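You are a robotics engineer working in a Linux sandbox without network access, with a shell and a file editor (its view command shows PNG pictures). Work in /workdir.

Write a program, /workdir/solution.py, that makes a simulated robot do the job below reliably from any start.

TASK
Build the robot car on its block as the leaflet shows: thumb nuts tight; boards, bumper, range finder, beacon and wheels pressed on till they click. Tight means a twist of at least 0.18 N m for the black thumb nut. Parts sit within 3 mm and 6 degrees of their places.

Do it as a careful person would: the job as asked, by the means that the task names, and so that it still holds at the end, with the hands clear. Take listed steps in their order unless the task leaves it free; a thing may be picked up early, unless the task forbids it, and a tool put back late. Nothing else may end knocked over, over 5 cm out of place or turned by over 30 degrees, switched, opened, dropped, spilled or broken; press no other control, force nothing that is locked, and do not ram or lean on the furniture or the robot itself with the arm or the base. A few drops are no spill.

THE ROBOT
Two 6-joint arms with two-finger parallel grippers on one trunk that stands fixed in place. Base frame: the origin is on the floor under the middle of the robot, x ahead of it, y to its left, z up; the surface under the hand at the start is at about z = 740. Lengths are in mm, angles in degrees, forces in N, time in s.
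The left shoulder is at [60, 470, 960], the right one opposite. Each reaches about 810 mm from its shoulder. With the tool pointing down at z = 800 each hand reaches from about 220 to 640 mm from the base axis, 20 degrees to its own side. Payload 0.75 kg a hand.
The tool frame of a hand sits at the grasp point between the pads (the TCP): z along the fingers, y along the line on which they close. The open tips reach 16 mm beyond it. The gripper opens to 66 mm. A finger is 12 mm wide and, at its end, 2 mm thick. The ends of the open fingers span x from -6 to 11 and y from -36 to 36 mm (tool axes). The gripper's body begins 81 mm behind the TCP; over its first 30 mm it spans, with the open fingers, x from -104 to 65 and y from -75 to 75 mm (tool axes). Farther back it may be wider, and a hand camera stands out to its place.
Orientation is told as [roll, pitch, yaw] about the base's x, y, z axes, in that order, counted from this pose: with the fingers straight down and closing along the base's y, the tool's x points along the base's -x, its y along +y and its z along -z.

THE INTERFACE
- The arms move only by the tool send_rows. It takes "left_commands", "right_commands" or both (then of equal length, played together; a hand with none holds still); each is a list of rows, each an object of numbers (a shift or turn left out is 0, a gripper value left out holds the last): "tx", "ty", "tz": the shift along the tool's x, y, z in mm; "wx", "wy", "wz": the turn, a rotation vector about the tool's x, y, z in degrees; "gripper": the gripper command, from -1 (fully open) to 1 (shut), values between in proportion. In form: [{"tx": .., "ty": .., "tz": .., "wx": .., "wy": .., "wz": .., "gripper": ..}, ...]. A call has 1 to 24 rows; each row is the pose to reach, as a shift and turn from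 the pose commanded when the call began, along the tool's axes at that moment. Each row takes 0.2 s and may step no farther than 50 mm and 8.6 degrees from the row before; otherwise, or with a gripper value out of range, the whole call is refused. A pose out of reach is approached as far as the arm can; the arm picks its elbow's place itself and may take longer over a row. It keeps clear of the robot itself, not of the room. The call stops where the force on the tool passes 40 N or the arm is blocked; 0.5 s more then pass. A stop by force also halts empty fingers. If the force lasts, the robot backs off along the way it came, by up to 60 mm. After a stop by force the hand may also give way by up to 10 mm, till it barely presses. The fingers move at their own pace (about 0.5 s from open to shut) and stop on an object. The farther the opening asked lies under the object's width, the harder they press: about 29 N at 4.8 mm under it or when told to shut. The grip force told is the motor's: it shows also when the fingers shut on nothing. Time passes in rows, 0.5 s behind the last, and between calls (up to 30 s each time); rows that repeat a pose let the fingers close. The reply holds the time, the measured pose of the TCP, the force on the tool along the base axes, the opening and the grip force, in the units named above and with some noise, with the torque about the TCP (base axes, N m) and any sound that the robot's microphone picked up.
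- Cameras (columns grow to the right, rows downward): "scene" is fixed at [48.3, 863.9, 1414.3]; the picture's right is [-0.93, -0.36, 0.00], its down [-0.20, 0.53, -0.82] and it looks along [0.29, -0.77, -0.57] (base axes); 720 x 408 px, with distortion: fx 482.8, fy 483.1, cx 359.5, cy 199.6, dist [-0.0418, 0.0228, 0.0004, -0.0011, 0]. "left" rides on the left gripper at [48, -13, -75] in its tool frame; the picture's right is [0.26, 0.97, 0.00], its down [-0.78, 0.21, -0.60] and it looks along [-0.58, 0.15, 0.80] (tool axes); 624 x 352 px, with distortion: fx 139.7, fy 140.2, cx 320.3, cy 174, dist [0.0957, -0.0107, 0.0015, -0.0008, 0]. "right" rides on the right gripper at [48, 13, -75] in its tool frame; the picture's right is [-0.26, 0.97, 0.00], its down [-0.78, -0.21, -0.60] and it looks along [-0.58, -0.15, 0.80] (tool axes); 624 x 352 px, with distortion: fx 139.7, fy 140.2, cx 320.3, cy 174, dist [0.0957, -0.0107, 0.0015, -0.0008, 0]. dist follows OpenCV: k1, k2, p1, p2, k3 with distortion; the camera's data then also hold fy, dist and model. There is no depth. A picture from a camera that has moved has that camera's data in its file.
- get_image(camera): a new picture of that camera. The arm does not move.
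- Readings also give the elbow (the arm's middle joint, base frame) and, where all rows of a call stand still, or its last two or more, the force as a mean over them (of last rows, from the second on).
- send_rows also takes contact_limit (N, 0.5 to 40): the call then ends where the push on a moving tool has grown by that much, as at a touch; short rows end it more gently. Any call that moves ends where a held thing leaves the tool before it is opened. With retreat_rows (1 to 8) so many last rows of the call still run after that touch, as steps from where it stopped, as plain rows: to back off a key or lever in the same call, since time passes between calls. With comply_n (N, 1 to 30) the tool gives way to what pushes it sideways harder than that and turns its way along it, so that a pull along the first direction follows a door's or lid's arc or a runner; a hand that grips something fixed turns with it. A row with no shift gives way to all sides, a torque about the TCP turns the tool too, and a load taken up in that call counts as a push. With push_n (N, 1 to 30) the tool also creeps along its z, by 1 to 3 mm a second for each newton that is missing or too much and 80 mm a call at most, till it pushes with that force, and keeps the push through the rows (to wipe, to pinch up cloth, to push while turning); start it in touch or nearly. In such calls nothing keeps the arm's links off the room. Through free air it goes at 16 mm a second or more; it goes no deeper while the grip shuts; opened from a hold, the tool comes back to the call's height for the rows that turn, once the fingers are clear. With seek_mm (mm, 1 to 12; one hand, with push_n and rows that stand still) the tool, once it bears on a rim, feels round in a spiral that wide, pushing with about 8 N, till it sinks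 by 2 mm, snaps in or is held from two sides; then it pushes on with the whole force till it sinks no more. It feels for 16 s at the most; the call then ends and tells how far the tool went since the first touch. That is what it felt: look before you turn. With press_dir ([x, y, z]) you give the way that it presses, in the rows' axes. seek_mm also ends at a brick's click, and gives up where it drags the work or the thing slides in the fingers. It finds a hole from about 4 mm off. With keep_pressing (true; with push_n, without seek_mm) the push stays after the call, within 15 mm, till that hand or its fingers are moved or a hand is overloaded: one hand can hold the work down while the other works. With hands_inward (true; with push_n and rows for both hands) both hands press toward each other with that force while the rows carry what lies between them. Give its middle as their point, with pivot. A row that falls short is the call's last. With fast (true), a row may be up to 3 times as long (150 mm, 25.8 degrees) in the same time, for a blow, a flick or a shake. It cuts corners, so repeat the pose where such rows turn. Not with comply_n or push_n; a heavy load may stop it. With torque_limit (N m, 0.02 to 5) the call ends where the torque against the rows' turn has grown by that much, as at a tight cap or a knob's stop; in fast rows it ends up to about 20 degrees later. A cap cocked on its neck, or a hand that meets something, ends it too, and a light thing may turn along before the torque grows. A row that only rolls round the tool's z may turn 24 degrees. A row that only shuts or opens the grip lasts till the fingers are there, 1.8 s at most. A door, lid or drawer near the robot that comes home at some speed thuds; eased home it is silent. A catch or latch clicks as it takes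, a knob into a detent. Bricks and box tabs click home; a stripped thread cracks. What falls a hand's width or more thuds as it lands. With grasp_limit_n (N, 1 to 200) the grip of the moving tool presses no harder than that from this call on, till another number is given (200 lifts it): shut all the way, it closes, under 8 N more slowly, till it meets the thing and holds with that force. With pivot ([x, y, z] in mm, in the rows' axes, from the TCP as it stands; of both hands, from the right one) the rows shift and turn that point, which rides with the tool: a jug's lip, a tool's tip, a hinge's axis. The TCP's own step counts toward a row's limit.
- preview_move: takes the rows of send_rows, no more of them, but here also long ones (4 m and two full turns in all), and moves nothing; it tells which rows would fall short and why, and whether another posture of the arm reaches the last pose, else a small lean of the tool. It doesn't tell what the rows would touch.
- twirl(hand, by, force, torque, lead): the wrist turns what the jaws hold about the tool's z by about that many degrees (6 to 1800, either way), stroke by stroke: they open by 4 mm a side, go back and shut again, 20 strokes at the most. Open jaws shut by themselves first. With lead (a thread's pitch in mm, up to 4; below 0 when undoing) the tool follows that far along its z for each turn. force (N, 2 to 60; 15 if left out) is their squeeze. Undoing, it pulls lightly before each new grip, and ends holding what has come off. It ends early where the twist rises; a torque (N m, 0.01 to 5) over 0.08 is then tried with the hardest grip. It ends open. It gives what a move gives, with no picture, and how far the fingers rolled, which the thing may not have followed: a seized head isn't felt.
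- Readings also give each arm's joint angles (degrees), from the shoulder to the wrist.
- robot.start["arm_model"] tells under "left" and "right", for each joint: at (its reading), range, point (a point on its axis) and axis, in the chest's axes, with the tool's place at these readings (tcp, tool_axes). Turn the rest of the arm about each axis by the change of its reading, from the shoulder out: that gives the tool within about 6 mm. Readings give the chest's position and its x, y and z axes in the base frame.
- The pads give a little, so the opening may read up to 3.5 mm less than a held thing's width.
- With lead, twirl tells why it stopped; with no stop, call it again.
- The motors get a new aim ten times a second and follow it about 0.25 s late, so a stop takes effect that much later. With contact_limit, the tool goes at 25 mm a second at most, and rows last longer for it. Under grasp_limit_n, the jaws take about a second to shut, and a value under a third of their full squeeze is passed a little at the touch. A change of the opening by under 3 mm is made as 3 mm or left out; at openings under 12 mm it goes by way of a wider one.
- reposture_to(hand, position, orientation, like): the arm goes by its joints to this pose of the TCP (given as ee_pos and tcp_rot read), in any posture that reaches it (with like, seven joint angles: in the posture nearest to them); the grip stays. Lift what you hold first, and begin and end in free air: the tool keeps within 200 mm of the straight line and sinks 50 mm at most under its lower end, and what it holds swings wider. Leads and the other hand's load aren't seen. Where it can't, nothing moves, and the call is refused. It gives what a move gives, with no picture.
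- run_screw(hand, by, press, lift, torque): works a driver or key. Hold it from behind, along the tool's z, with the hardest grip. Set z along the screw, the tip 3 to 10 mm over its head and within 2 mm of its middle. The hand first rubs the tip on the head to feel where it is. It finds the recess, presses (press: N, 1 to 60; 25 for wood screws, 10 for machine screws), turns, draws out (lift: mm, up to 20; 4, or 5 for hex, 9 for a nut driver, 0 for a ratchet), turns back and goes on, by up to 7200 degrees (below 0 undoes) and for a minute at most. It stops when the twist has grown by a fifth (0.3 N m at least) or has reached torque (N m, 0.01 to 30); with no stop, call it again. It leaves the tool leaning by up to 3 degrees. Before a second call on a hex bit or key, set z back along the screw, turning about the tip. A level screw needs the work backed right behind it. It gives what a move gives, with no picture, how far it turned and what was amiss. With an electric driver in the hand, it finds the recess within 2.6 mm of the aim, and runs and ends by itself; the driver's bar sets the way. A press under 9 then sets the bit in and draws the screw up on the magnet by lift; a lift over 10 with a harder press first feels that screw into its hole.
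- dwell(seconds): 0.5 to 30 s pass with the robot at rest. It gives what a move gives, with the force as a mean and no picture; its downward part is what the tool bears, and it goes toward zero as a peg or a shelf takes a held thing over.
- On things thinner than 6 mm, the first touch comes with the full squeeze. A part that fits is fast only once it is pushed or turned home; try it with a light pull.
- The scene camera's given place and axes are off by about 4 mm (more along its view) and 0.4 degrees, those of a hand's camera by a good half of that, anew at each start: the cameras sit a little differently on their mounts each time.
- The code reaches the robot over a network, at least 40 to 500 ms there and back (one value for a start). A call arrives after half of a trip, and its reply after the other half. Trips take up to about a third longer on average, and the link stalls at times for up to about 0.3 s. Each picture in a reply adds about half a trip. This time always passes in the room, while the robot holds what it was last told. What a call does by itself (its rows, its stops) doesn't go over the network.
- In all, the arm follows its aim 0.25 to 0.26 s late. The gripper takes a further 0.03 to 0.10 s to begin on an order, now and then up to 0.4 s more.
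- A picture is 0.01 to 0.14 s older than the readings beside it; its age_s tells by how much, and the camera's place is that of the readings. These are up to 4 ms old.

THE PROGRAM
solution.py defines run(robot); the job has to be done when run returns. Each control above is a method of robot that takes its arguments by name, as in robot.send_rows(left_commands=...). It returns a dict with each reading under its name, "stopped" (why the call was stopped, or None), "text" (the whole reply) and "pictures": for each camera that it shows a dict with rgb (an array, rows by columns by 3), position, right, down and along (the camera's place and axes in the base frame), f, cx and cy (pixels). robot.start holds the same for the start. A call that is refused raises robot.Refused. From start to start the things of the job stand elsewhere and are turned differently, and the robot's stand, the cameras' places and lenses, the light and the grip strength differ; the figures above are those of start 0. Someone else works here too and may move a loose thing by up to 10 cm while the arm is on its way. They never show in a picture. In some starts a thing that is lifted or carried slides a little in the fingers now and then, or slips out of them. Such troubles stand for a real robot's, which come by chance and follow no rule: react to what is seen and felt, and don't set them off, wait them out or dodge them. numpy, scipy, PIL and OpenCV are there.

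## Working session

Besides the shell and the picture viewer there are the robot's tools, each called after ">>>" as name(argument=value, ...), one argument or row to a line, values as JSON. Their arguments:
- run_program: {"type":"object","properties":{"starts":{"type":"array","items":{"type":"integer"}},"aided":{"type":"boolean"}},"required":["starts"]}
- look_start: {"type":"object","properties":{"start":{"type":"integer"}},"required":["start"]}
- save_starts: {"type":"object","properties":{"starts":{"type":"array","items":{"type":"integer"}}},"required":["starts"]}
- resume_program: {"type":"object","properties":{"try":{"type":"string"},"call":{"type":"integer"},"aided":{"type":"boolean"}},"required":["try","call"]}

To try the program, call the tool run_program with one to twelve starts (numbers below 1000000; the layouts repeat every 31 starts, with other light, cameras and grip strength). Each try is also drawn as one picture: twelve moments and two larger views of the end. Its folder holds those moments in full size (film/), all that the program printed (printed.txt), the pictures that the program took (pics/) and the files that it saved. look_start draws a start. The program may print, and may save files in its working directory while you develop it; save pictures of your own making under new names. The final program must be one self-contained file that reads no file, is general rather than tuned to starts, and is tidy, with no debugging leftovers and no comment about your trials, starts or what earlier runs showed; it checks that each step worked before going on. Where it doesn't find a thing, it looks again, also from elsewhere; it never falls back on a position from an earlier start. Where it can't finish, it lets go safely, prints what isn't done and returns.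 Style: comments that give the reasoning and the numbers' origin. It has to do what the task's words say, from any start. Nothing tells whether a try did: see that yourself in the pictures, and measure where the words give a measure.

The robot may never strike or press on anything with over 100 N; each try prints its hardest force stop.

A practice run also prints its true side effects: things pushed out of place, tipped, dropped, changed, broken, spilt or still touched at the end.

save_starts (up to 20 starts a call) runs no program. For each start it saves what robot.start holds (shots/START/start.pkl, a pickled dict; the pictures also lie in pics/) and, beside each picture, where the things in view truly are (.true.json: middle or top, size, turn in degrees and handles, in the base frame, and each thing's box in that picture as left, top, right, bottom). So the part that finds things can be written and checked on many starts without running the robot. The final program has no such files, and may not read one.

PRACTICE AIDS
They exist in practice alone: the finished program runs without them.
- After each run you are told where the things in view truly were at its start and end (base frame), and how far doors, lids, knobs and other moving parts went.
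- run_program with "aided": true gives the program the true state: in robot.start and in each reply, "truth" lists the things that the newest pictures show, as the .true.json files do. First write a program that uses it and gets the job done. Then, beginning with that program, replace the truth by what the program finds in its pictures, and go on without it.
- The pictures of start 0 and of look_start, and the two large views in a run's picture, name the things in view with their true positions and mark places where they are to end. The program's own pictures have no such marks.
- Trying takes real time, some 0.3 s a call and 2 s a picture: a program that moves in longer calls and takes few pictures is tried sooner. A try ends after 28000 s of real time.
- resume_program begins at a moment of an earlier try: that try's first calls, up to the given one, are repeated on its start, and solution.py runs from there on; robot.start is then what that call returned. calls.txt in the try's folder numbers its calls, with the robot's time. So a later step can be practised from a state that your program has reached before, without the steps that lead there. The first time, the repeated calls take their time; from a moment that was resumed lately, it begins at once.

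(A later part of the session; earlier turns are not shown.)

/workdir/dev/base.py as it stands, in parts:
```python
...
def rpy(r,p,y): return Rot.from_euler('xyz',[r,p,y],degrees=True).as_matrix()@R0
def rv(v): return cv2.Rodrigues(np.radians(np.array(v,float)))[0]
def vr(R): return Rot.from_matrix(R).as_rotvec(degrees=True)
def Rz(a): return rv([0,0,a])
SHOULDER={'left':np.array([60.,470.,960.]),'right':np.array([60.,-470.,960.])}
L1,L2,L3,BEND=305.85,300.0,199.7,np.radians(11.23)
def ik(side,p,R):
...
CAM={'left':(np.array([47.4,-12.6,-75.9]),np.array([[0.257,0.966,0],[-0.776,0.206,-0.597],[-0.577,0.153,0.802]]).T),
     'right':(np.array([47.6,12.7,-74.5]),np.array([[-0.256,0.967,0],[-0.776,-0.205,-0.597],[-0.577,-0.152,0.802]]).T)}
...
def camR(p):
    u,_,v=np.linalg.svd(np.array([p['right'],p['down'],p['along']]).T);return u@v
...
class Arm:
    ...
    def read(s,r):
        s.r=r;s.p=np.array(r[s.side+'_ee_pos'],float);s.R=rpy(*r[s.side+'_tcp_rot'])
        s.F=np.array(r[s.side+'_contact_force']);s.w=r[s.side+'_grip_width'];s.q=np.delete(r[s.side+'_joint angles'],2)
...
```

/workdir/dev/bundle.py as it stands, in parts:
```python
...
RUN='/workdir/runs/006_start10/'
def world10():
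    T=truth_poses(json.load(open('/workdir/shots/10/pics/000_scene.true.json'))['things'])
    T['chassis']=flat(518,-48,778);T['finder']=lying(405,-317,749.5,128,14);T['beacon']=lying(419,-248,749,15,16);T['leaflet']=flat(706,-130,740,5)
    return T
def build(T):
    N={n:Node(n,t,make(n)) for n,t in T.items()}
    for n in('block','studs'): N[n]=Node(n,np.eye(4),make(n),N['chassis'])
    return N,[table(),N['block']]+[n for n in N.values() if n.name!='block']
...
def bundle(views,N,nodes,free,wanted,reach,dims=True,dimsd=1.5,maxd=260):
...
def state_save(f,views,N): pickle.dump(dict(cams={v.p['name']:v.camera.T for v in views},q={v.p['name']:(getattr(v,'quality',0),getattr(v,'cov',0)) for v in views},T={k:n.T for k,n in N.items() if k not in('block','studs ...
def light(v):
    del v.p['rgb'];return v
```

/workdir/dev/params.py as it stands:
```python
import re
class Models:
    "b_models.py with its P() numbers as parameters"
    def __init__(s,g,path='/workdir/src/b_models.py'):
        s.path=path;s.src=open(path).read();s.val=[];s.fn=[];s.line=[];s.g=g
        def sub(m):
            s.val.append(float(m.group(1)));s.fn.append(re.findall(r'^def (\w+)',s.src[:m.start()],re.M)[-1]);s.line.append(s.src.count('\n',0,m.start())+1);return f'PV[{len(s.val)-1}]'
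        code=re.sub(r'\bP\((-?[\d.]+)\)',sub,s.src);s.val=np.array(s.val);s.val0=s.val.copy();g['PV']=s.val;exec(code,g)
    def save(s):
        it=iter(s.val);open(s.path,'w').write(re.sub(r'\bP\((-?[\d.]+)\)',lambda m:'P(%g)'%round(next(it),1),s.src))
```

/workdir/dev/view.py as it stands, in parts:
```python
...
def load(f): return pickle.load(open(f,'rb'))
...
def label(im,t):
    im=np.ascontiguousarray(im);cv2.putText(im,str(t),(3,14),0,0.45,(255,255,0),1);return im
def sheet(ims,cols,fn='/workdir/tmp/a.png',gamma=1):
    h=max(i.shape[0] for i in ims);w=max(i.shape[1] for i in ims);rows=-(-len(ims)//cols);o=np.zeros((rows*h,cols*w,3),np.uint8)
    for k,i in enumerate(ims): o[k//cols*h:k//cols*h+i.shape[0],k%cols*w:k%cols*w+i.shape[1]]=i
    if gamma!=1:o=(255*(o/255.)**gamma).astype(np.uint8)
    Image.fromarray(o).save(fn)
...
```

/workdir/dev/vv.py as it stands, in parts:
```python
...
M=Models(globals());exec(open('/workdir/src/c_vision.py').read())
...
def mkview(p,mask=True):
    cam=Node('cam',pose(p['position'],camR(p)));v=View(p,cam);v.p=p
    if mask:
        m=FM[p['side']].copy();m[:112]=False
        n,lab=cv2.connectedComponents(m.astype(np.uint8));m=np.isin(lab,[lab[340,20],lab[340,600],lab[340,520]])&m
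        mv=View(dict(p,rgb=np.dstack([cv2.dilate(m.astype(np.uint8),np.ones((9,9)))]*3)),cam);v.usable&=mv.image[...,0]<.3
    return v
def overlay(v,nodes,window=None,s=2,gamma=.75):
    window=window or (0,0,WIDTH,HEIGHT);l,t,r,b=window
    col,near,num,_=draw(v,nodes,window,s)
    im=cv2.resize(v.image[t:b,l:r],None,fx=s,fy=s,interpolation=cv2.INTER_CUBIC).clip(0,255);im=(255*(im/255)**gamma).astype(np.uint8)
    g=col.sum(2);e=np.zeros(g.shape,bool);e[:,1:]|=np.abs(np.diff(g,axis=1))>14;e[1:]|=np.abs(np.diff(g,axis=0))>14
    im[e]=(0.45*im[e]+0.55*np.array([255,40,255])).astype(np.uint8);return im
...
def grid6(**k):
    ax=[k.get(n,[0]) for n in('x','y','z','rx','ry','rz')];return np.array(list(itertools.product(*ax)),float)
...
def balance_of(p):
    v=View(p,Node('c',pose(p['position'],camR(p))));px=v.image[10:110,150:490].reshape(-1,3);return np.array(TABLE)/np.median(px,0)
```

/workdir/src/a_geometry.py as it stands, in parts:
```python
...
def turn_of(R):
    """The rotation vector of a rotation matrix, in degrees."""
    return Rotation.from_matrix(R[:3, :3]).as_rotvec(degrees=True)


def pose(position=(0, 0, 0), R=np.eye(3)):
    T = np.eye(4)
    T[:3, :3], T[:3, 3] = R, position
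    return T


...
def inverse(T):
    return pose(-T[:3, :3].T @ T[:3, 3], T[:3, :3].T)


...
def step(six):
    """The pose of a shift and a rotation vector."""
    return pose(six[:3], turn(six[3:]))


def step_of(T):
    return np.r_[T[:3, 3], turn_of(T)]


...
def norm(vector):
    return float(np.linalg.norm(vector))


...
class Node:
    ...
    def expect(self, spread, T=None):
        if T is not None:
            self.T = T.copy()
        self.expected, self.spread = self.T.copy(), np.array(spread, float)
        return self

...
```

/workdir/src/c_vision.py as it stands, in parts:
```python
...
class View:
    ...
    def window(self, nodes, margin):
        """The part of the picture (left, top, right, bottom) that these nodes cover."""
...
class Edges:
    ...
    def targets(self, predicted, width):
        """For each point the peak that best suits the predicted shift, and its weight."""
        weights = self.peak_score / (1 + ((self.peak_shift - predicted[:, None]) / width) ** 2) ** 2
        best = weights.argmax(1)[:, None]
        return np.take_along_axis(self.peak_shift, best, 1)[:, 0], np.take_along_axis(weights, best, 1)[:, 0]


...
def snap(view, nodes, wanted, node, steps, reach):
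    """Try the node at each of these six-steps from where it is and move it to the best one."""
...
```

View /workdir/tmp/a.png

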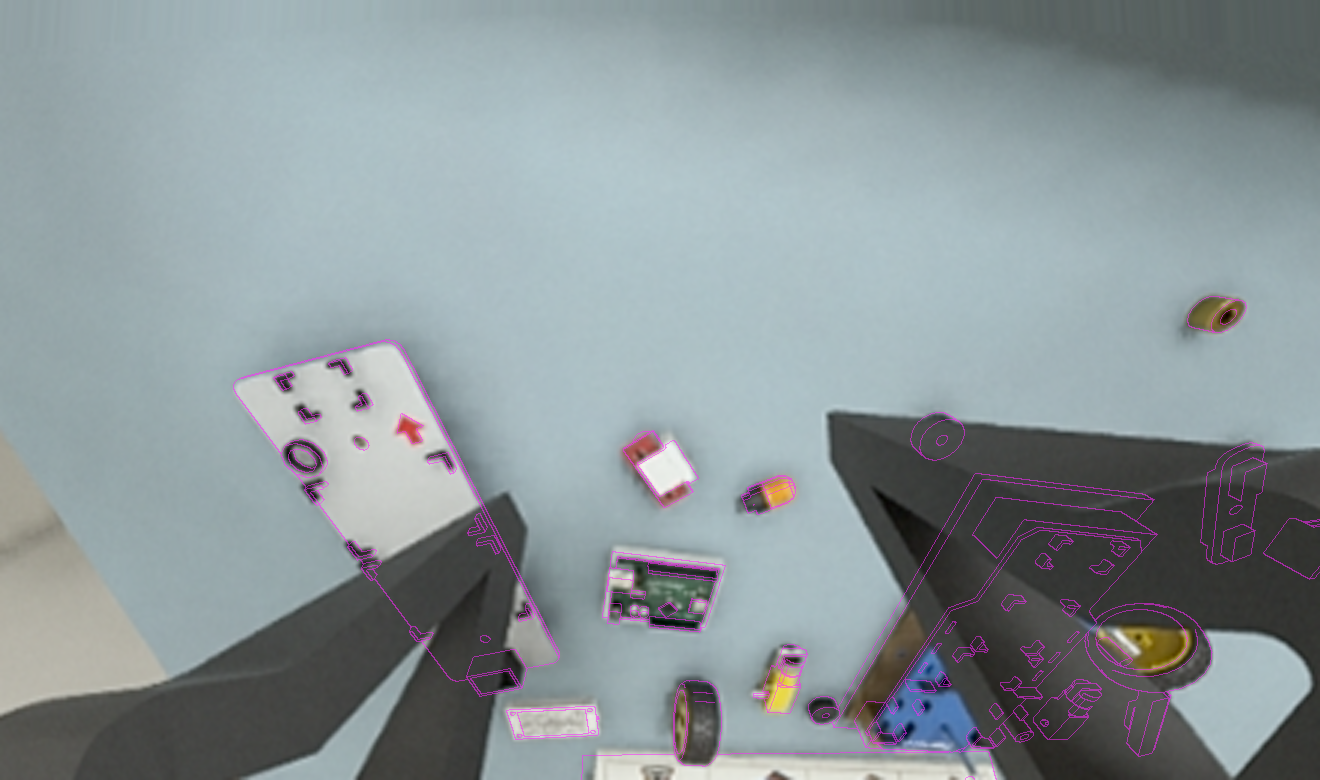

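```bash
cd /workdir && cat >> dev/bundle.py <<'E'
CORR={'right':np.array([-1,0,0,.6,-.3,4.5]),'left':np.array([4,2,-8,1.3,-.7,-2.9])}
BAL={'right':np.float32([.97,.99,1.02]),'left':np.float32(balance_of(load(RUN+'survey_left_0.pkl')))}
NAMES=[os.path.basename(f)[:-4] for f in sorted(glob.glob(RUN+'*.pkl'))];NAMES=[n for n in NAMES if not re.match('finger|mutual|moves|scene|leafz',n)]
def open_views(names,cams=None):
    V=[]
    for k in names:
        p=load(RUN+k+'.pkl');v=mkview(p);v.image*=BAL[p['side']];v.read=v.camera.T.copy();v.camera.expect([6,6,6,2,2,2],v.read@step(CORR[p['side']]))
        if cams and k in cams: v.camera.T=cams[k].copy()
        V.append(light(v))
    return V
E
cat > tmp/t2.py <<'E'
exec(open('dev/bundle.py').read())
S=load('tmp/b0.pkl');N,nodes=build(S['T'])
W=[n for n in nodes if n.name not in('table','leaflet','block','studs')]
V=open_views(NAMES);t=time.time();g=np.arange(-8,8.1,1)
for v in V:
    s=snap(v,nodes,W,v.camera,grid6(x=g,y=g,z=[-6,-3,0,3,6],rz=[-1,0,1]),14)
    sp,ag=fit([v],nodes,[v.camera],W,(6,3));v.quality=(sum(a*n for a,n in ag.values()),sum(n for a,n in ag.values()))
    print(v.p['name'],round(s,2),np.round(v.quality),step_of(inverse(v.read)@v.camera.T).round(1)) if v.quality[0]<.3*v.quality[1] else 0
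print(time.time()-t,len(V));state_save('tmp/b1.pkl',V,N)
E
python tmp/t2.py
```

```text
beacon17_0 0.24 [ 449. 1617.] [-1.4 -0.5  0.1  0.5 -1.1  4.9]
beacon17_2 0.18 [ 404. 1916.] [-2.4 -1.6 -0.9 -0.5 -0.9  5.2]
beacon17_3 0.17 [ 96. 519.] [-3.6  2.5 -4.4  1.1 -0.8  3.4]
beacon17_4 0.17 [ 239. 1488.] [-1.5  1.8 -5.2  0.2 -0.4  4.8]
beacon17_5 0.09 [ 214. 1074.] [-11.    0.9  -2.7  -0.5  -0.4   3. ]
blackthumbnut12_0 0.24 [ 319. 1212.] [-3.8  1.4  0.1  0.7 -0.7  4.7]
blackthumbnut12_1 0.14 [ 261. 1521.] [ 7.1  7.2  0.7  2.8 -2.9  3.5]
blackthumbnut12_2 0.18 [129. 531.] [-1.2 -4.4 -2.1 -1.7 -1.7  4. ]
blackthumbnut12_5 0.06 [ 121. 1166.] [-4.2  4.9  0.6  1.4 -1.4  3.5]
blackthumbnut13_2 0.09 [ 139. 1425.] [-3.2  0.7 -4.   0.3 -0.4  5.5]
blackthumbnut13_3 0.14 [110. 754.] [-3.9 -4.3  0.1  0.2 -0.5  3.4]
blackthumbnut13_4 0.09 [ 121. 1230.] [-2.8  4.3  3.6  1.7 -1.1  3.3]
blackthumbnut13_5 0.12 [ 188. 1057.] [-4.8  2.  -5.6  0.  -1.6  3.4]
bumper11_0 0.28 [190. 704.] [10.2 -3.2 -9.  -1.1 -2.1 -4.4]
bumper11_1 0.16 [175. 978.] [  1.7   1.1 -13.7   0.3  -0.7  -3.2]
bumper11_2 0.18 [117. 502.] [ 2.4 13.6 -6.6  3.2  0.5 -1.7]
bumper11_3 0.09 [141. 863.] [ -3.2   0.6 -14.4  -1.    0.5  -1.9]
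bumper11_4 0.13 [157. 923.] [  0.3   6.9 -10.2   0.1  -0.2  -1.4]
bumper11_5 0.14 [112. 756.] [  9.2  -1.2 -12.7   0.6  -0.5  -4.2]
cardeck6_10 0.23 [265. 974.] [-0.2 -0.6  1.8  1.  -2.3  3.4]
cardeck6_11 0.24 [ 319. 1200.] [-4.3  4.2 -0.1  2.1 -0.9  3.7]
cardeck6_12 0.09 [ 393. 1896.] [ 0.7 -2.4 -1.9 -1.4 -2.7  3.6]
cardeck6_14 0.12 [276. 952.] [-2.4 -2.9  0.1 -1.6 -2.5  2.9]
cardeck6_15 0.07 [130. 759.] [-11.4   3.8  -3.5  -0.1  -1.4   3.3]
cardeck6_6 0.2 [ 323. 1111.] [-1.8 -1.6  1.1 -1.3 -1.1  4.3]
cardeck6_9 0.2 [175. 625.] [-1.2 -2.5 -4.2  0.4 -1.3  3.9]
cellpack3_1 0.18 [ 285. 1197.] [  3.3  -2.  -11.4  -1.2  -1.1  -3.7]
cellpack3_3 0.15 [ 227. 1206.] [ 0.1  2.4 -9.  -0.4 -0.7 -3.6]
cellpack3_4 0.14 [103. 584.] [-1.6  3.4 -8.3 -1.2  0.9 -0.8]
cellpack3_5 0.1 [ 92. 635.] [19.7  1.4 -3.2  0.  -2.3 -1.4]
chassis_left_0 0.13 [175. 858.] [  4.5   4.5 -10.6   1.1   1.7  -2.8]
chassis_left_1 0.12 [ 142. 1034.] [  8.7  -4.2 -16.4  -1.   -0.   -1.8]
chassis_left_2 0.1 [ 155. 1390.] [ 11.5   9.8 -10.4   2.3  -0.5  -3.6]
chassis_left_4 0.16 [ 402. 1391.] [ 8.6 10.  -5.3  2.5  0.5 -1.9]
chassis_left_5 0.13 [ 319. 1167.] [12.1  8.5 -2.4  1.9 -0.1 -1.9]
chassis_left_6 0.08 [ 278. 1148.] [12.2  5.4 -4.9  0.7 -0.  -1.9]
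chassis_left_7 0.27 [281. 976.] [ 6.8  3.4 -8.8  1.4 -0.8 -2.3]
chassis_left_8 0.17 [ 286. 1213.] [ 6.7  3.1 -9.   1.1 -0.2 -2.5]
chassis_left_9 0.13 [ 139. 1146.] [10.8  5.6 -8.3  2.  -1.2 -2.5]
chassis_right_1 0.22 [ 444. 1529.] [ 0.2  3.9  0.5  2.6 -0.9  3.3]
chassis_right_10 0.21 [259. 964.] [-4.  -2.7 -0.5 -1.7 -0.7  3.8]
chassis_right_11 0.13 [ 190. 1094.] [-1.4 -7.2  1.4  0.1 -2.1  3.3]
chassis_right_12 0.14 [ 217. 1362.] [-4.3 -2.   4.1 -0.3 -1.   3.8]
chassis_right_13 0.12 [ 175. 1456.] [-4.9 -4.1 -1.1 -0.8 -0.4  3.2]
chassis_right_14 0.1 [ 245. 1272.] [-2.7  6.5 -3.5  1.2 -1.9  5.3]
chassis_right_15 0.11 [ 274. 1417.] [-2.9 -0.7  4.4  0.7 -1.7  5.2]
chassis_right_16 0.12 [ 250. 1300.] [-2.6  1.7  2.8  0.5 -2.9  4.2]
chassis_right_18 0.2 [172. 648.] [-9.  -0.1  3.1  0.9 -0.9  5.8]
chassis_right_19 0.05 [ 80. 499.] [-10.2  -5.   -0.7  -0.3  -1.2   5.9]
chassis_right_2 0.23 [ 412. 1628.] [ 1.2  3.2  1.7  2.3 -1.2  3.4]
chassis_right_3 0.23 [ 420. 1636.] [ 0.2  0.5  0.3  1.4 -1.2  3.7]
chassis_right_4 0.21 [ 327. 1346.] [-0.8 -1.7 -1.8  0.1 -1.   4.1]
chassis_right_5 0.17 [ 243. 1078.] [ 3.3  5.2  0.5  1.  -2.2  4.7]
chassis_right_7 0.17 [ 293. 1133.] [-6.9 -4.3 -1.2 -2.2  0.3  3.6]
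chassis_right_8 0.12 [ 201. 1016.] [ 3.4 -3.7  0.3  0.9 -3.3  2.4]
controllerboard15_1 0.18 [ 403. 1488.] [ 0.6  4.8  2.5  2.5 -2.3  3.4]
controllerboard15_2 0.18 [ 501. 1790.] [-0.1 -1.4  1.1 -0.8 -1.6  4.3]
controllerboard15_3 0.21 [ 274. 1181.] [-1.9  4.9  2.7  2.  -1.1  3. ]
controllerboard15_4 0.11 [ 259. 2289.] [-1.  -0.2 -0.4 -0.5 -1.7  4.4]
controllerboard15_5 0.08 [ 225. 1393.] [-6.9  3.3 -0.2  0.1 -1.   3.8]
drivemotor0_0 0.12 [138. 998.] [ 8.6  0.2 -6.6  0.1 -0.4 -2.4]
drivemotor0_1 0.18 [ 173. 1022.] [  4.4   6.1 -14.2   1.7  -0.8  -2.7]
drivemotor0_2 0.14 [195. 934.] [ 2.1  8.8 -5.4  1.3  1.  -1.6]
drivemotor0_5 0.09 [ 111. 1095.] [ 12.6   8.7 -13.7   1.9  -0.   -3.7]
drivemotor1_0 0.2 [ 240. 1148.] [-4.2 -0.1 -0.4  0.5  0.1  4.5]
drivemotor1_1 0.11 [ 194. 1671.] [-1.4 -1.9  4.4  0.6 -1.2  3.2]
drivemotor1_2 0.2 [ 237. 1048.] [ 0.8 -2.  -1.  -1.1 -1.5  3.3]
drivemotor1_3 0.14 [ 249. 1661.] [ 1.3 -2.2  1.8 -0.  -2.3  2.6]
drivemotor1_4 0.12 [ 168. 1279.] [-4.7  2.2 -2.6  0.2 -1.1  3.2]
drivemotor1_5 0.09 [ 103. 1400.] [ 5.6  4.3  0.1  0.9 -1.   5.2]
driverboard10_0 0.24 [ 287. 1117.] [ 3.   2.3 -8.9  1.2  0.5 -3.2]
driverboard10_1 0.19 [166. 742.] [  1.9  -0.1 -10.1   0.1  -0.7  -3.9]
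driverboard10_3 0.19 [106. 411.] [-2.8 -2.3 -9.7 -2.3  0.6 -2.4]
driverboard10_4 0.21 [230. 788.] [-8.4  6.3 -4.9 -0.   3.9 -0.5]
driverboard10_5 0.09 [ 57. 499.] [ 9.5  4.2 -8.3  1.6  0.2 -2.3]
kitbreadboard14_1 0.17 [ 248. 1010.] [ 0.9  1.2  5.   1.3 -2.   2.8]
kitbreadboard14_2 0.19 [275. 960.] [-0.5 -4.6  0.9 -2.  -1.2  3.8]
kitbreadboard14_3 0.14 [ 259. 1246.] [ 6.2  2.5  2.1  1.4 -4.1  2.3]
kitbreadboard14_4 0.18 [ 260. 1002.] [ 4.5 -5.1  0.5 -1.8 -3.5  2.7]
kitbreadboard14_5 0.2 [196. 896.] [-6.   1.2  1.7  0.5  0.5  3.6]
kitwheel8_0 0.19 [188. 890.] [ 5.3  5.7 -8.4  2.1 -0.6 -2.4]
kitwheel8_1 0.22 [ 318. 1413.] [ 0.6  2.4 -7.6  0.2 -0.6 -1.6]
kitwheel8_2 0.11 [ 256. 1486.] [ 3.1 10.9 -2.7  2.3  1.4 -0.9]
kitwheel8_3 0.1 [ 195. 1722.] [ 0.6 -0.5 -7.3 -1.4 -0.9 -2.3]
kitwheel8_4 0.09 [130. 826.] [ 1.4  6.  -4.8 -0.1  0.4 -1.9]
kitwheel8_5 0.1 [ 79. 882.] [  2.2   0.4 -18.4   0.9  -0.4  -4. ]
kitwheel9_0 0.25 [248. 941.] [-3.9 -1.  -0.4  0.1  0.1  4.6]
kitwheel9_1 0.16 [ 361. 1379.] [ 0.3  3.9  0.5  2.6 -2.   2.8]
kitwheel9_2 0.18 [ 272. 1324.] [-0.1 -3.   0.9 -1.2 -1.1  3.6]
kitwheel9_3 0.14 [ 227. 1565.] [-0.3  0.9 -3.   0.8 -1.8  3.1]
kitwheel9_4 0.09 [ 172. 1407.] [-1.  -3.8  2.4 -1.  -1.4  3.4]
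kitwheel9_5 0.11 [ 191. 1277.] [-6.6  6.5 -4.   0.9 -0.6  5.6]
longspacer5_0 0.1 [ 156. 1372.] [  8.    5.3 -10.3   0.9  -0.2  -3.5]
longspacer5_1 0.16 [105. 677.] [ -0.2   1.8 -10.6   0.4   0.9  -1.2]
longspacer5_2 0.07 [185. 865.] [ 9.6 13.6 -4.1  1.2  0.2 -2.8]
longspacer5_5 0.06 [ 132. 1408.] [11.1  7.4 -6.1  2.3 -0.5 -2.3]
motorclamp2_0 0.26 [ 423. 1692.] [ 5.   3.3 -8.5  1.4 -0.4 -2.9]
motorclamp2_1 0.14 [ 244. 1629.] [ 2.1 -1.8 -8.9 -0.6 -0.7 -2.7]
motorclamp2_2 0.11 [ 249. 1017.] [-1.   7.4 -4.3  1.6  2.4 -1.1]
motorclamp2_3 0.11 [142. 949.] [-11.5  -5.7 -10.4  -2.    1.8  -2.6]
motorclamp2_4 0.11 [213. 867.] [-6.6  6.1 -5.9 -0.2  3.2  0.6]
motorclamp2_5 0.16 [252. 956.] [ 13.5   4.2 -13.1   0.6   0.1  -3. ]
purplebattery7_1 0.12 [206. 774.] [-0.1 -2.6 -9.4 -1.6  0.1 -3.4]
purplebattery7_2 0.12 [ 53. 337.] [ 2.   2.5 -7.4  0.6  1.1 -2.6]
purplebattery7_3 0.14 [ 189. 1126.] [ -3.1   5.  -13.7  -1.2   0.8  -3.6]
purplebattery7_5 0.14 [131. 825.] [14.8  0.5 -8.2  1.6 -0.2 -2.9]
rangefinder16_2 0.17 [ 414. 1828.] [-2.8  0.7 -0.8 -0.3 -1.1  4.9]
rangefinder16_3 0.16 [ 218. 1136.] [ 0.1  6.6  1.2  3.1 -2.3  4.8]
rangefinder16_4 0.11 [ 240. 2096.] [-7.4  0.9 -3.  -0.3  0.3  5.5]
rangefinder16_5 0.07 [ 137. 1018.] [-11.2   1.1   1.2  -0.3  -0.2   2.6]
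shortspacer4_0 0.21 [ 306. 1272.] [-1.2 -2.1 -0.5  0.3 -0.8  4.6]
shortspacer4_1 0.12 [ 223. 1163.] [ 0.3  2.4 -0.1  2.2 -2.4  3.7]
shortspacer4_2 0.11 [161. 985.] [-1.4 -3.2 -6.1 -1.7 -0.6  4.2]
shortspacer4_3 0.14 [ 63. 546.] [-6.3 -0.4  0.9  0.3 -0.2  4.6]
shortspacer4_4 0.14 [ 78. 558.] [-2.3 -1.   1.6 -0.4 -2.1  3.9]
shortspacer4_5 0.06 [ 63. 628.] [-10.3   0.9   2.8  -0.2  -1.6   3.6]
survey_left_2 0.24 [124. 518.] [ 7.   3.  -2.2  2.2 -1.6 -3.4]
survey_left_3 0.24 [194. 764.] [  5.7   3.5 -10.7   1.2  -1.1  -2. ]
26.060767650604248 152
```

```bash
cd /workdir && cat >> dev/bundle.py <<'E'
def priors(N):
    T0=world10();free=[]
    for k,n in N.items():
        if k in('block','studs','leaflet'): continue
        T=n.T.copy();free.append(n)
        if k=='chassis': n.expect([5,5,1.5,.02,.02,3])
        elif k in('finder','beacon'): n.expect([.3,5,5,10,1,1])
        else:
            n.expect([.3,.3,.1,.1,.1,.4 if k[:3] not in('nut','lon','sho') else .01] if k[:5]!='wheel' else [.3,.3,.2,.1,.01,.4],T0[k])
            if k[:5]=='motor': n.spread[1]=1
            if k[:5]=='wheel': n.expected[2,3]=772.5
            n.T=T
    return free
def show(V,names,nodes,targets=None,half=110,s=3,cols=2,fn='/workdir/tmp/a.png'):
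    ims=[]
    for i,k in enumerate(names):
        v=[v for v in V if v.p['name']==k][0]
        if targets is None: w=(100,0,540,260)
        else:
            l,t,r,b=v.window([targets[i]],12);c=np.array([l+r,t+b])//2;h=half
            c=np.clip(c,h,(WIDTH-h,HEIGHT-h));w=(c[0]-h,c[1]-h,c[0]+h,c[1]+h)
        ims.append(label(overlay(v,nodes,w,s),k))
    sheet(ims,cols,fn)
E
cat > tmp/t2.py <<'E'
exec(open('dev/bundle.py').read())
S=load('tmp/b1.pkl');N,nodes=build(S['T']);free=priors(N)
W=[n for n in nodes if n.name not in('table','leaflet')]
V=open_views(NAMES,S['cams']);t=time.time()
for r,d in((6,0),(5,0),(5,1),(4,1)): bundle(V,N,nodes,free,W,r,d);print(N['chassis'].T[:3,3],turn_of(N['chassis'].T),time.time()-t)
state_save('tmp/b2.pkl',V,N);np.save('tmp/pv.npy',M.val)
show(V,['chassis_right_1','chassis_right_3','chassis_right_13','chassis_left_5'],nodes)
E
python tmp/t2.py
```

```text
rms 0.461 weight 22024.0 of 184705 dims step 0.0 K [-0. -0. -0.  0. -0. -0.]
[515.64 -49.4  779.81] [-0.01  0.01  0.17] 11.661463975906372
rms 0.395 weight 21646.0 of 184403 dims step 0.0 K [-0. -0. -0.  0. -0. -0.]
[514.79 -49.93 780.97] [-0.   0.   0.2] 22.723581552505493
rms 0.333 weight 28164.0 of 184131 dims step 5.39 K [-0. -0. -0.  0. -0. -0.]
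[513.35 -50.17 782.32] [ 0.   -0.01  0.05] 35.05842924118042
rms 0.27 weight 29565.0 of 184550 dims step 2.56 K [-0. -0. -0.  0. -0. -0.]
[512.48 -50.24 782.94] [ 0.   -0.01  0.01] 47.38477659225464
```

View /workdir/tmp/a.png

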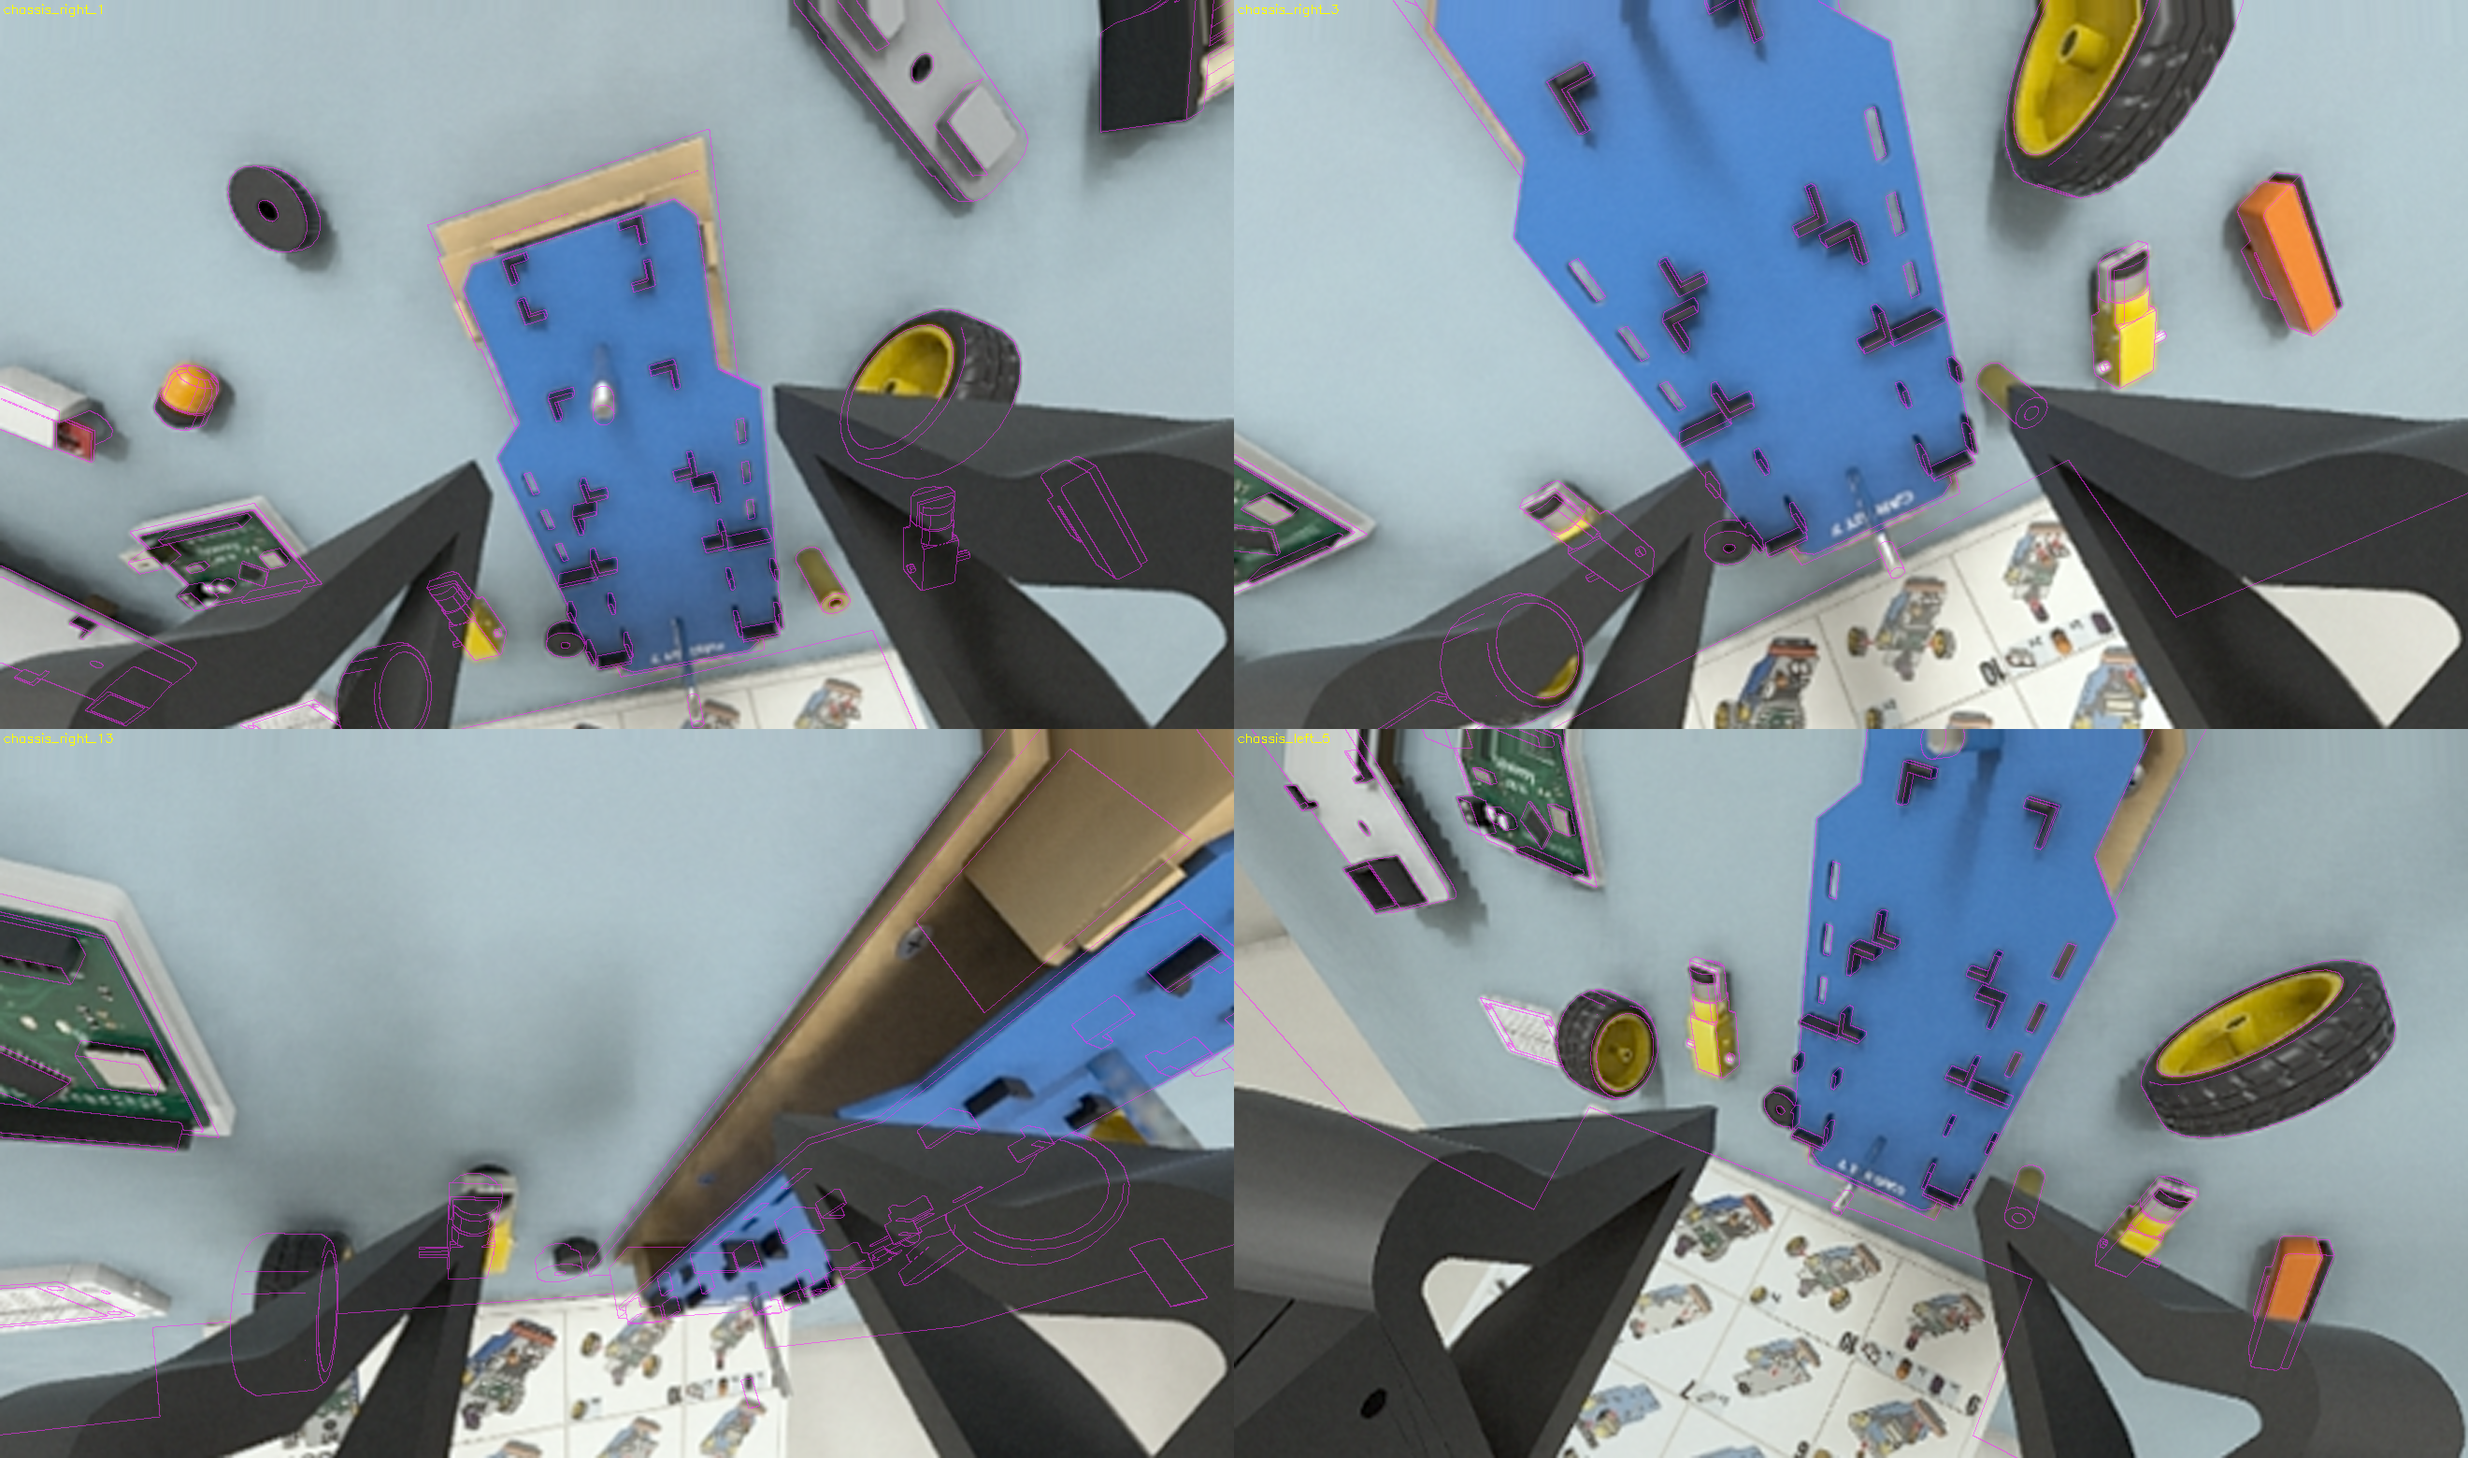

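```bash
cd /workdir && cat > tmp/t2.py <<'E'
exec(open('dev/bundle.py').read())
S=load('tmp/b2.pkl');M.val[:]=np.load('tmp/pv.npy');N,nodes=build(S['T'])
W=[n for n in nodes if n.name not in('table','leaflet')]
V=open_views(NAMES,S['cams']);t=time.time()
for r,d in((5,1),(5,1),(4,1),(4,1),(4,1),(3,1)):
    free=priors(N);N['chassis'].spread[:3]=.02,.02,5;M.val0=M.val.copy()
    G=[v for v in V if not hasattr(v,'quality') or v.quality[0]>.15*v.quality[1]]
    sd=bundle(G,N,nodes,free,W,r,d);print(len(G),N['chassis'].T[:3,3],turn_of(N['chassis'].T),time.time()-t)
state_save('tmp/b3.pkl',V,N);np.save('tmp/pv3.npy',M.val)
print(np.sort([v.quality[0]/v.quality[1] for v in V]).round(2))
E
python tmp/t2.py
```

```text
rms 0.302 weight 35031.0 of 184663 dims step 2.25 K [-0. -0. -0.  0. -0. -0.]
152 [512.48 -50.24 783.3 ] [ 0.   -0.01 -0.02] 13.43764615058899
rms 0.293 weight 34694.0 of 166418 dims step 2.26 K [ 0. -0. -0.  0. -0. -0.]
136 [512.48 -50.24 783.53] [ 0.   -0.01 -0.03] 24.32226586341858
rms 0.255 weight 32082.0 of 166454 dims step 2.08 K [ 0. -0. -0.  0. -0. -0.]
136 [512.48 -50.23 783.61] [ 0.01 -0.02 -0.03] 34.485175371170044
rms 0.254 weight 32320.0 of 166273 dims step 1.4 K [ 0. -0. -0.  0. -0. -0.]
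136 [512.48 -50.23 783.6 ] [ 0.01 -0.02 -0.03] 45.33117890357971
rms 0.254 weight 32231.0 of 166013 dims step 1.1 K [ 0. -0. -0.  0. -0. -0.]
136 [512.48 -50.23 783.61] [ 0.01 -0.03 -0.03] 55.63217520713806
rms 0.251 weight 32133.0 of 164798 dims step 1.19 K [ 0. -0. -0.  0. -0. -0.]
135 [512.48 -50.22 783.59] [ 0.01 -0.03 -0.03] 66.58391380310059
[0.06 0.06 0.09 0.09 0.09 0.09 0.11 0.11 0.12 0.13 0.13 0.14 0.15 0.15 0.16 0.19 0.19 0.2  0.2  0.21 0.21 0.22 0.22 0.22 0.23 0.23 0.24 0.24 0.24 0.25 0.26 0.26 0.26 0.26 0.26 0.26 0.26 0.26 0.26
 0.27 0.27 0.27 0.28 0.28 0.28 0.28 0.28 0.28 0.28 0.28 0.29 0.29 0.29 0.29 0.29 0.29 0.29 0.29 0.3  0.3  0.3  0.3  0.3  0.3  0.3  0.31 0.31 0.31 0.31 0.31 0.31 0.31 0.32 0.32 0.32 0.32 0.32 0.32
 0.33 0.33 0.33 0.33 0.33 0.33 0.33 0.33 0.33 0.34 0.34 0.34 0.34 0.34 0.35 0.35 0.35 0.35 0.35 0.35 0.35 0.35 0.35 0.35 0.35 0.36 0.36 0.36 0.36 0.36 0.36 0.37 0.37 0.38 0.38 0.38 0.38 0.39 0.39
 0.39 0.39 0.39 0.39 0.39 0.4  0.4  0.4  0.41 0.41 0.41 0.41 0.41 0.41 0.42 0.43 0.43 0.43 0.44 0.44 0.44 0.45 0.45 0.45 0.46 0.46 0.47 0.49 0.49 0.5  0.5  0.57  nan  nan  nan]/workdir/tmp/t2.py:10: RuntimeWarning: invalid value encountered in scalar divide
  print(np.sort([v.quality[0]/v.quality[1] for v in V]).round(2))
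```

```bash
cd /workdir && cat > dev/kinerr.py <<'E'
def chain(side,q):
    sg=-1 if side=='left' else 1;S=SHOULDER[side]
    A=Rz(sg*q[0]);B=A@rv([0,q[1]+np.degrees(BEND),0]);C=A@rv([0,q[1]+q[2],0]);D=C@Rz(sg*q[3]);R=D@rv([0,q[4],0])@Rz(sg*q[5])
    E=S+L1*B[:,2];Wr=E+L2*C[:,2]
    return np.array([S,S,E,Wr,Wr,Wr]),np.array([Z,A[:,1],A[:,1],C[:,2],D[:,1],R[:,2]]),R
def gravity(side,q):
    P,A,R=chain(side,q);ms=[(.8,(P[1]+P[2])/2,1),(.75,P[2]*.45+P[3]*.55,2),(.9,P[3]+R[:,2]*85-R[:,0]*12,5)]
    return np.array([sum(m*9.81e-3*A[i]@np.cross(c-P[i],-Z) for m,c,l in ms if i<=l) for i in range(6)])
def twists(side,q,T):
    P,A,R=chain(side,q);return np.r_[(np.cross(A,T[:3,3]-P)*np.pi/180@T[:3,:3]).T,(A@T[:3,:3]).T]
E
cat > tmp/t3.py <<'E'
exec(open('dev/bundle.py').read());exec(open('dev/kinerr.py').read())
S=load(sys.argv[1]);D={'left':[],'right':[]}
for k in NAMES:
    p=load(RUN+k+'.pkl');(w,n),cov=S['q'][k];Tr=pose(p['position'],camR(p));q=ik(p['side'],*p['tcp'][:2])[0]
    D[p['side']].append((k,q,Tr,step_of(inverse(Tr)@S['cams'][k]),cov,w>.2*n and w>60))
out={}
for side,d in D.items():
  for model in('mount','off','grav','grav+play'):
    def A(q,Tr):
        J=twists(side,q,Tr);g=gravity(side,q);c=[np.eye(6)];sd=[2.5]*3+[.4]*3
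        if model=='mount': sd=[10]*6
        else: c+=[J];sd+=[3]*6
        if 'grav' in model: c+=[J*g];sd+=[1,1,1,3,3,3]
        if 'play' in model: c+=[J*np.tanh(g/.03)];sd+=[1]*6
        return np.hstack(c),np.array(sd,float)
    wt=np.array([x[5] for x in d],float)
    for it in range(6):
        H=0;g=0;
        for (k,q,Tr,e,cov,ok),w in zip(d,wt):
            a,sd=A(q,Tr);Wm=np.linalg.inv(cov+np.diag([.7]*3+[.15]*3)**2)*w;H=H+a.T@Wm@a;g=g+a.T@Wm@e
        x=np.linalg.solve(H+np.diag(sd**-2),g);res=np.array([e-A(q,Tr)[0]@x for k,q,Tr,e,cov,ok in d])
        wt=np.array([x[5] for x in d])/(1+(np.linalg.norm(res[:,:3],axis=1)/3)**2)
    ok=np.array([x[5] for x in d]);print(side,model,ok.sum(),'mad',1.48*np.median(np.abs(res[ok]),0));print('    ',x.reshape(-1,6).round(2).tolist())
  for (k,q,Tr,e,cov,ok),r in zip(d,res): out[k]=Tr@step(e-r)
pickle.dump(out,open('tmp/pred.pkl','wb'))
E
python tmp/t3.py tmp/b3.pkl
```

```text
left mount 48 mad [5.01 3.91 2.25 1.3  1.57 1.11]
     [[4.27, 3.84, -8.02, 1.03, 0.7, -2.27]]
left off 48 mad [1.6  1.27 0.96 0.41 0.31 0.21]
     [[-0.34, 3.71, -9.2, -0.15, 0.09, 0.09], [1.23, 0.18, 0.12, -2.68, 0.56, 0.41]]
left grav 48 mad [1.3  1.05 0.75 0.3  0.27 0.18]
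     [[-0.2, 3.73, -9.43, -0.24, 0.06, 0.07], [1.23, 0.32, 1.11, -2.68, 0.85, 0.4], [0.0, 0.02, -0.43, -0.09, 1.01, -0.52]]
left grav+play 48 mad [1.28 1.03 0.71 0.32 0.28 0.18]
     [[-0.21, 3.75, -9.38, -0.26, 0.05, 0.06], [1.23, 0.29, 1.0, -2.68, 0.84, 0.4], [0.0, 0.02, -0.43, -0.14, 0.96, -0.42], [0.0, 0.03, 0.11, 0.02, 0.04, -0.02]]
right mount 79 mad [2.41 2.56 0.88 1.54 1.58 0.8 ]
     [[0.06, 0.26, 0.03, 0.49, -2.06, 3.87]]
right off 79 mad [0.69 0.72 0.6  0.14 0.17 0.1 ]
     [[-1.78, -1.29, 0.88, 0.03, -0.1, 0.02], [-0.89, -0.23, 0.17, 2.54, -0.0, 2.07]]
right grav 79 mad [0.69 0.49 0.66 0.14 0.15 0.1 ]
     [[-1.76, -0.86, 0.31, 0.05, -0.11, 0.02], [-0.89, -0.06, -0.16, 2.53, -0.14, 2.07], [0.0, -0.02, 0.13, 0.24, -0.4, 0.2]]
right grav+play 79 mad [0.69 0.49 0.65 0.13 0.15 0.1 ]
     [[-1.76, -0.86, 0.31, 0.05, -0.11, 0.02], [-0.89, -0.06, -0.14, 2.53, -0.14, 2.07], [0.0, -0.02, 0.13, -0.19, -0.4, -0.03], [0.0, -0.01, -0.02, 0.03, 0.0, 0.01]]
```

```bash
cd /workdir && cat > tmp/t4.py <<'E'
exec(open('dev/vv.py').read())
for s in range(0,16):
    st=load(f'shots/{s}/start.pkl');o=[]
    for side in('left','right'):
        p=st['pictures'][side];T=pose(st[side+'_ee_pos'],rpy(*st[side+'_tcp_rot']));m=inverse(T)@pose(p['position'],camR(p));o+=[m[:3,3].round(1),vr(CAM[side][1].T@m[:3,:3]).round(1)]
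    print(s,*o,p['f'],p['cx'])
ims=[]
for s in (10,1,3,5):
    st=load(f'shots/{s}/start.pkl');ims+=[label(st['pictures'][side]['rgb'].copy(),s) for side in('left','right')]
sheet(ims,2,gamma=.6)
E
python tmp/t4.py
```

```text
0 [ 47.  -12.5 -75.9] [ 0.1 -0.   0. ] [ 47.4  12.5 -74.2] [ 0.1 -0.  -0.1] 139.7 320.3
1 [ 47.4 -12.  -75.8] [-0.   0.1 -0. ] [ 47.5  12.9 -74.6] [-0.1  0.1 -0. ] 139.7 320.3
2 [ 47.2 -13.4 -76.1] [ 0.   0.1 -0. ] [ 47.9  12.5 -74.4] [-0.   0.  -0.1] 139.7 320.3
3 [ 47.9 -12.4 -75.8] [-0.1 -0.1  0.1] [ 47.5  12.8 -74.7] [ 0.  -0.   0.1] 139.7 320.3
4 [ 48.  -13.1 -76. ] [-0.  -0.   0.1] [ 48.   12.8 -74.4] [-0.  -0.1  0. ] 139.7 320.3
5 [ 47.2 -12.2 -75.4] [ 0.  0. -0.] [ 47.5  12.7 -74.5] [ 0.1  0.  -0.1] 139.7 320.3
6 [ 47.5 -12.6 -75.6] [-0.  -0.2  0.1] [ 47.6  12.5 -74.9] [-0.  -0.1  0.1] 139.7 320.3
7 [ 47.9 -12.1 -75.8] [0.1 0.  0. ] [ 47.7  12.6 -74.4] [ 0.1  0.  -0. ] 139.7 320.3
8 [ 48.  -13.  -75.8] [-0.1 -0.  -0. ] [ 47.4  12.5 -74.7] [-0.   0.1  0. ] 139.7 320.3
9 [ 47.8 -12.1 -76. ] [-0.  0. -0.] [ 47.4  12.7 -74.9] [-0.   0.1 -0. ] 139.7 320.3
10 [ 47.1 -13.  -75.7] [-0.1 -0.1  0. ] [ 47.9  12.5 -74.5] [-0.1 -0.   0. ] 139.7 320.3
11 [ 47.6 -12.  -75.9] [ 0.  0. -0.] [ 47.9  12.8 -74.6] [-0.   0.1 -0.1] 139.7 320.3
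12 [ 48.3 -12.3 -75.7] [ 0.1 -0.1  0.1] [ 47.7  12.6 -74.5] [ 0.2 -0.   0. ] 139.7 320.3
13 [ 47.4 -13.2 -75.7] [-0. -0.  0.] [ 47.8  12.7 -74.6] [-0.1  0.   0. ] 139.7 320.3
14 [ 48.2 -12.3 -76.3] [-0.   0.   0.1] [ 47.9  12.7 -74.3] [-0.   0.   0.1] 139.7 320.3
15 [ 47.1 -13.  -76. ] [ 0.   0.  -0.1] [ 47.3  12.6 -74.3] [ 0. -0. -0.] 139.7 320.3
```

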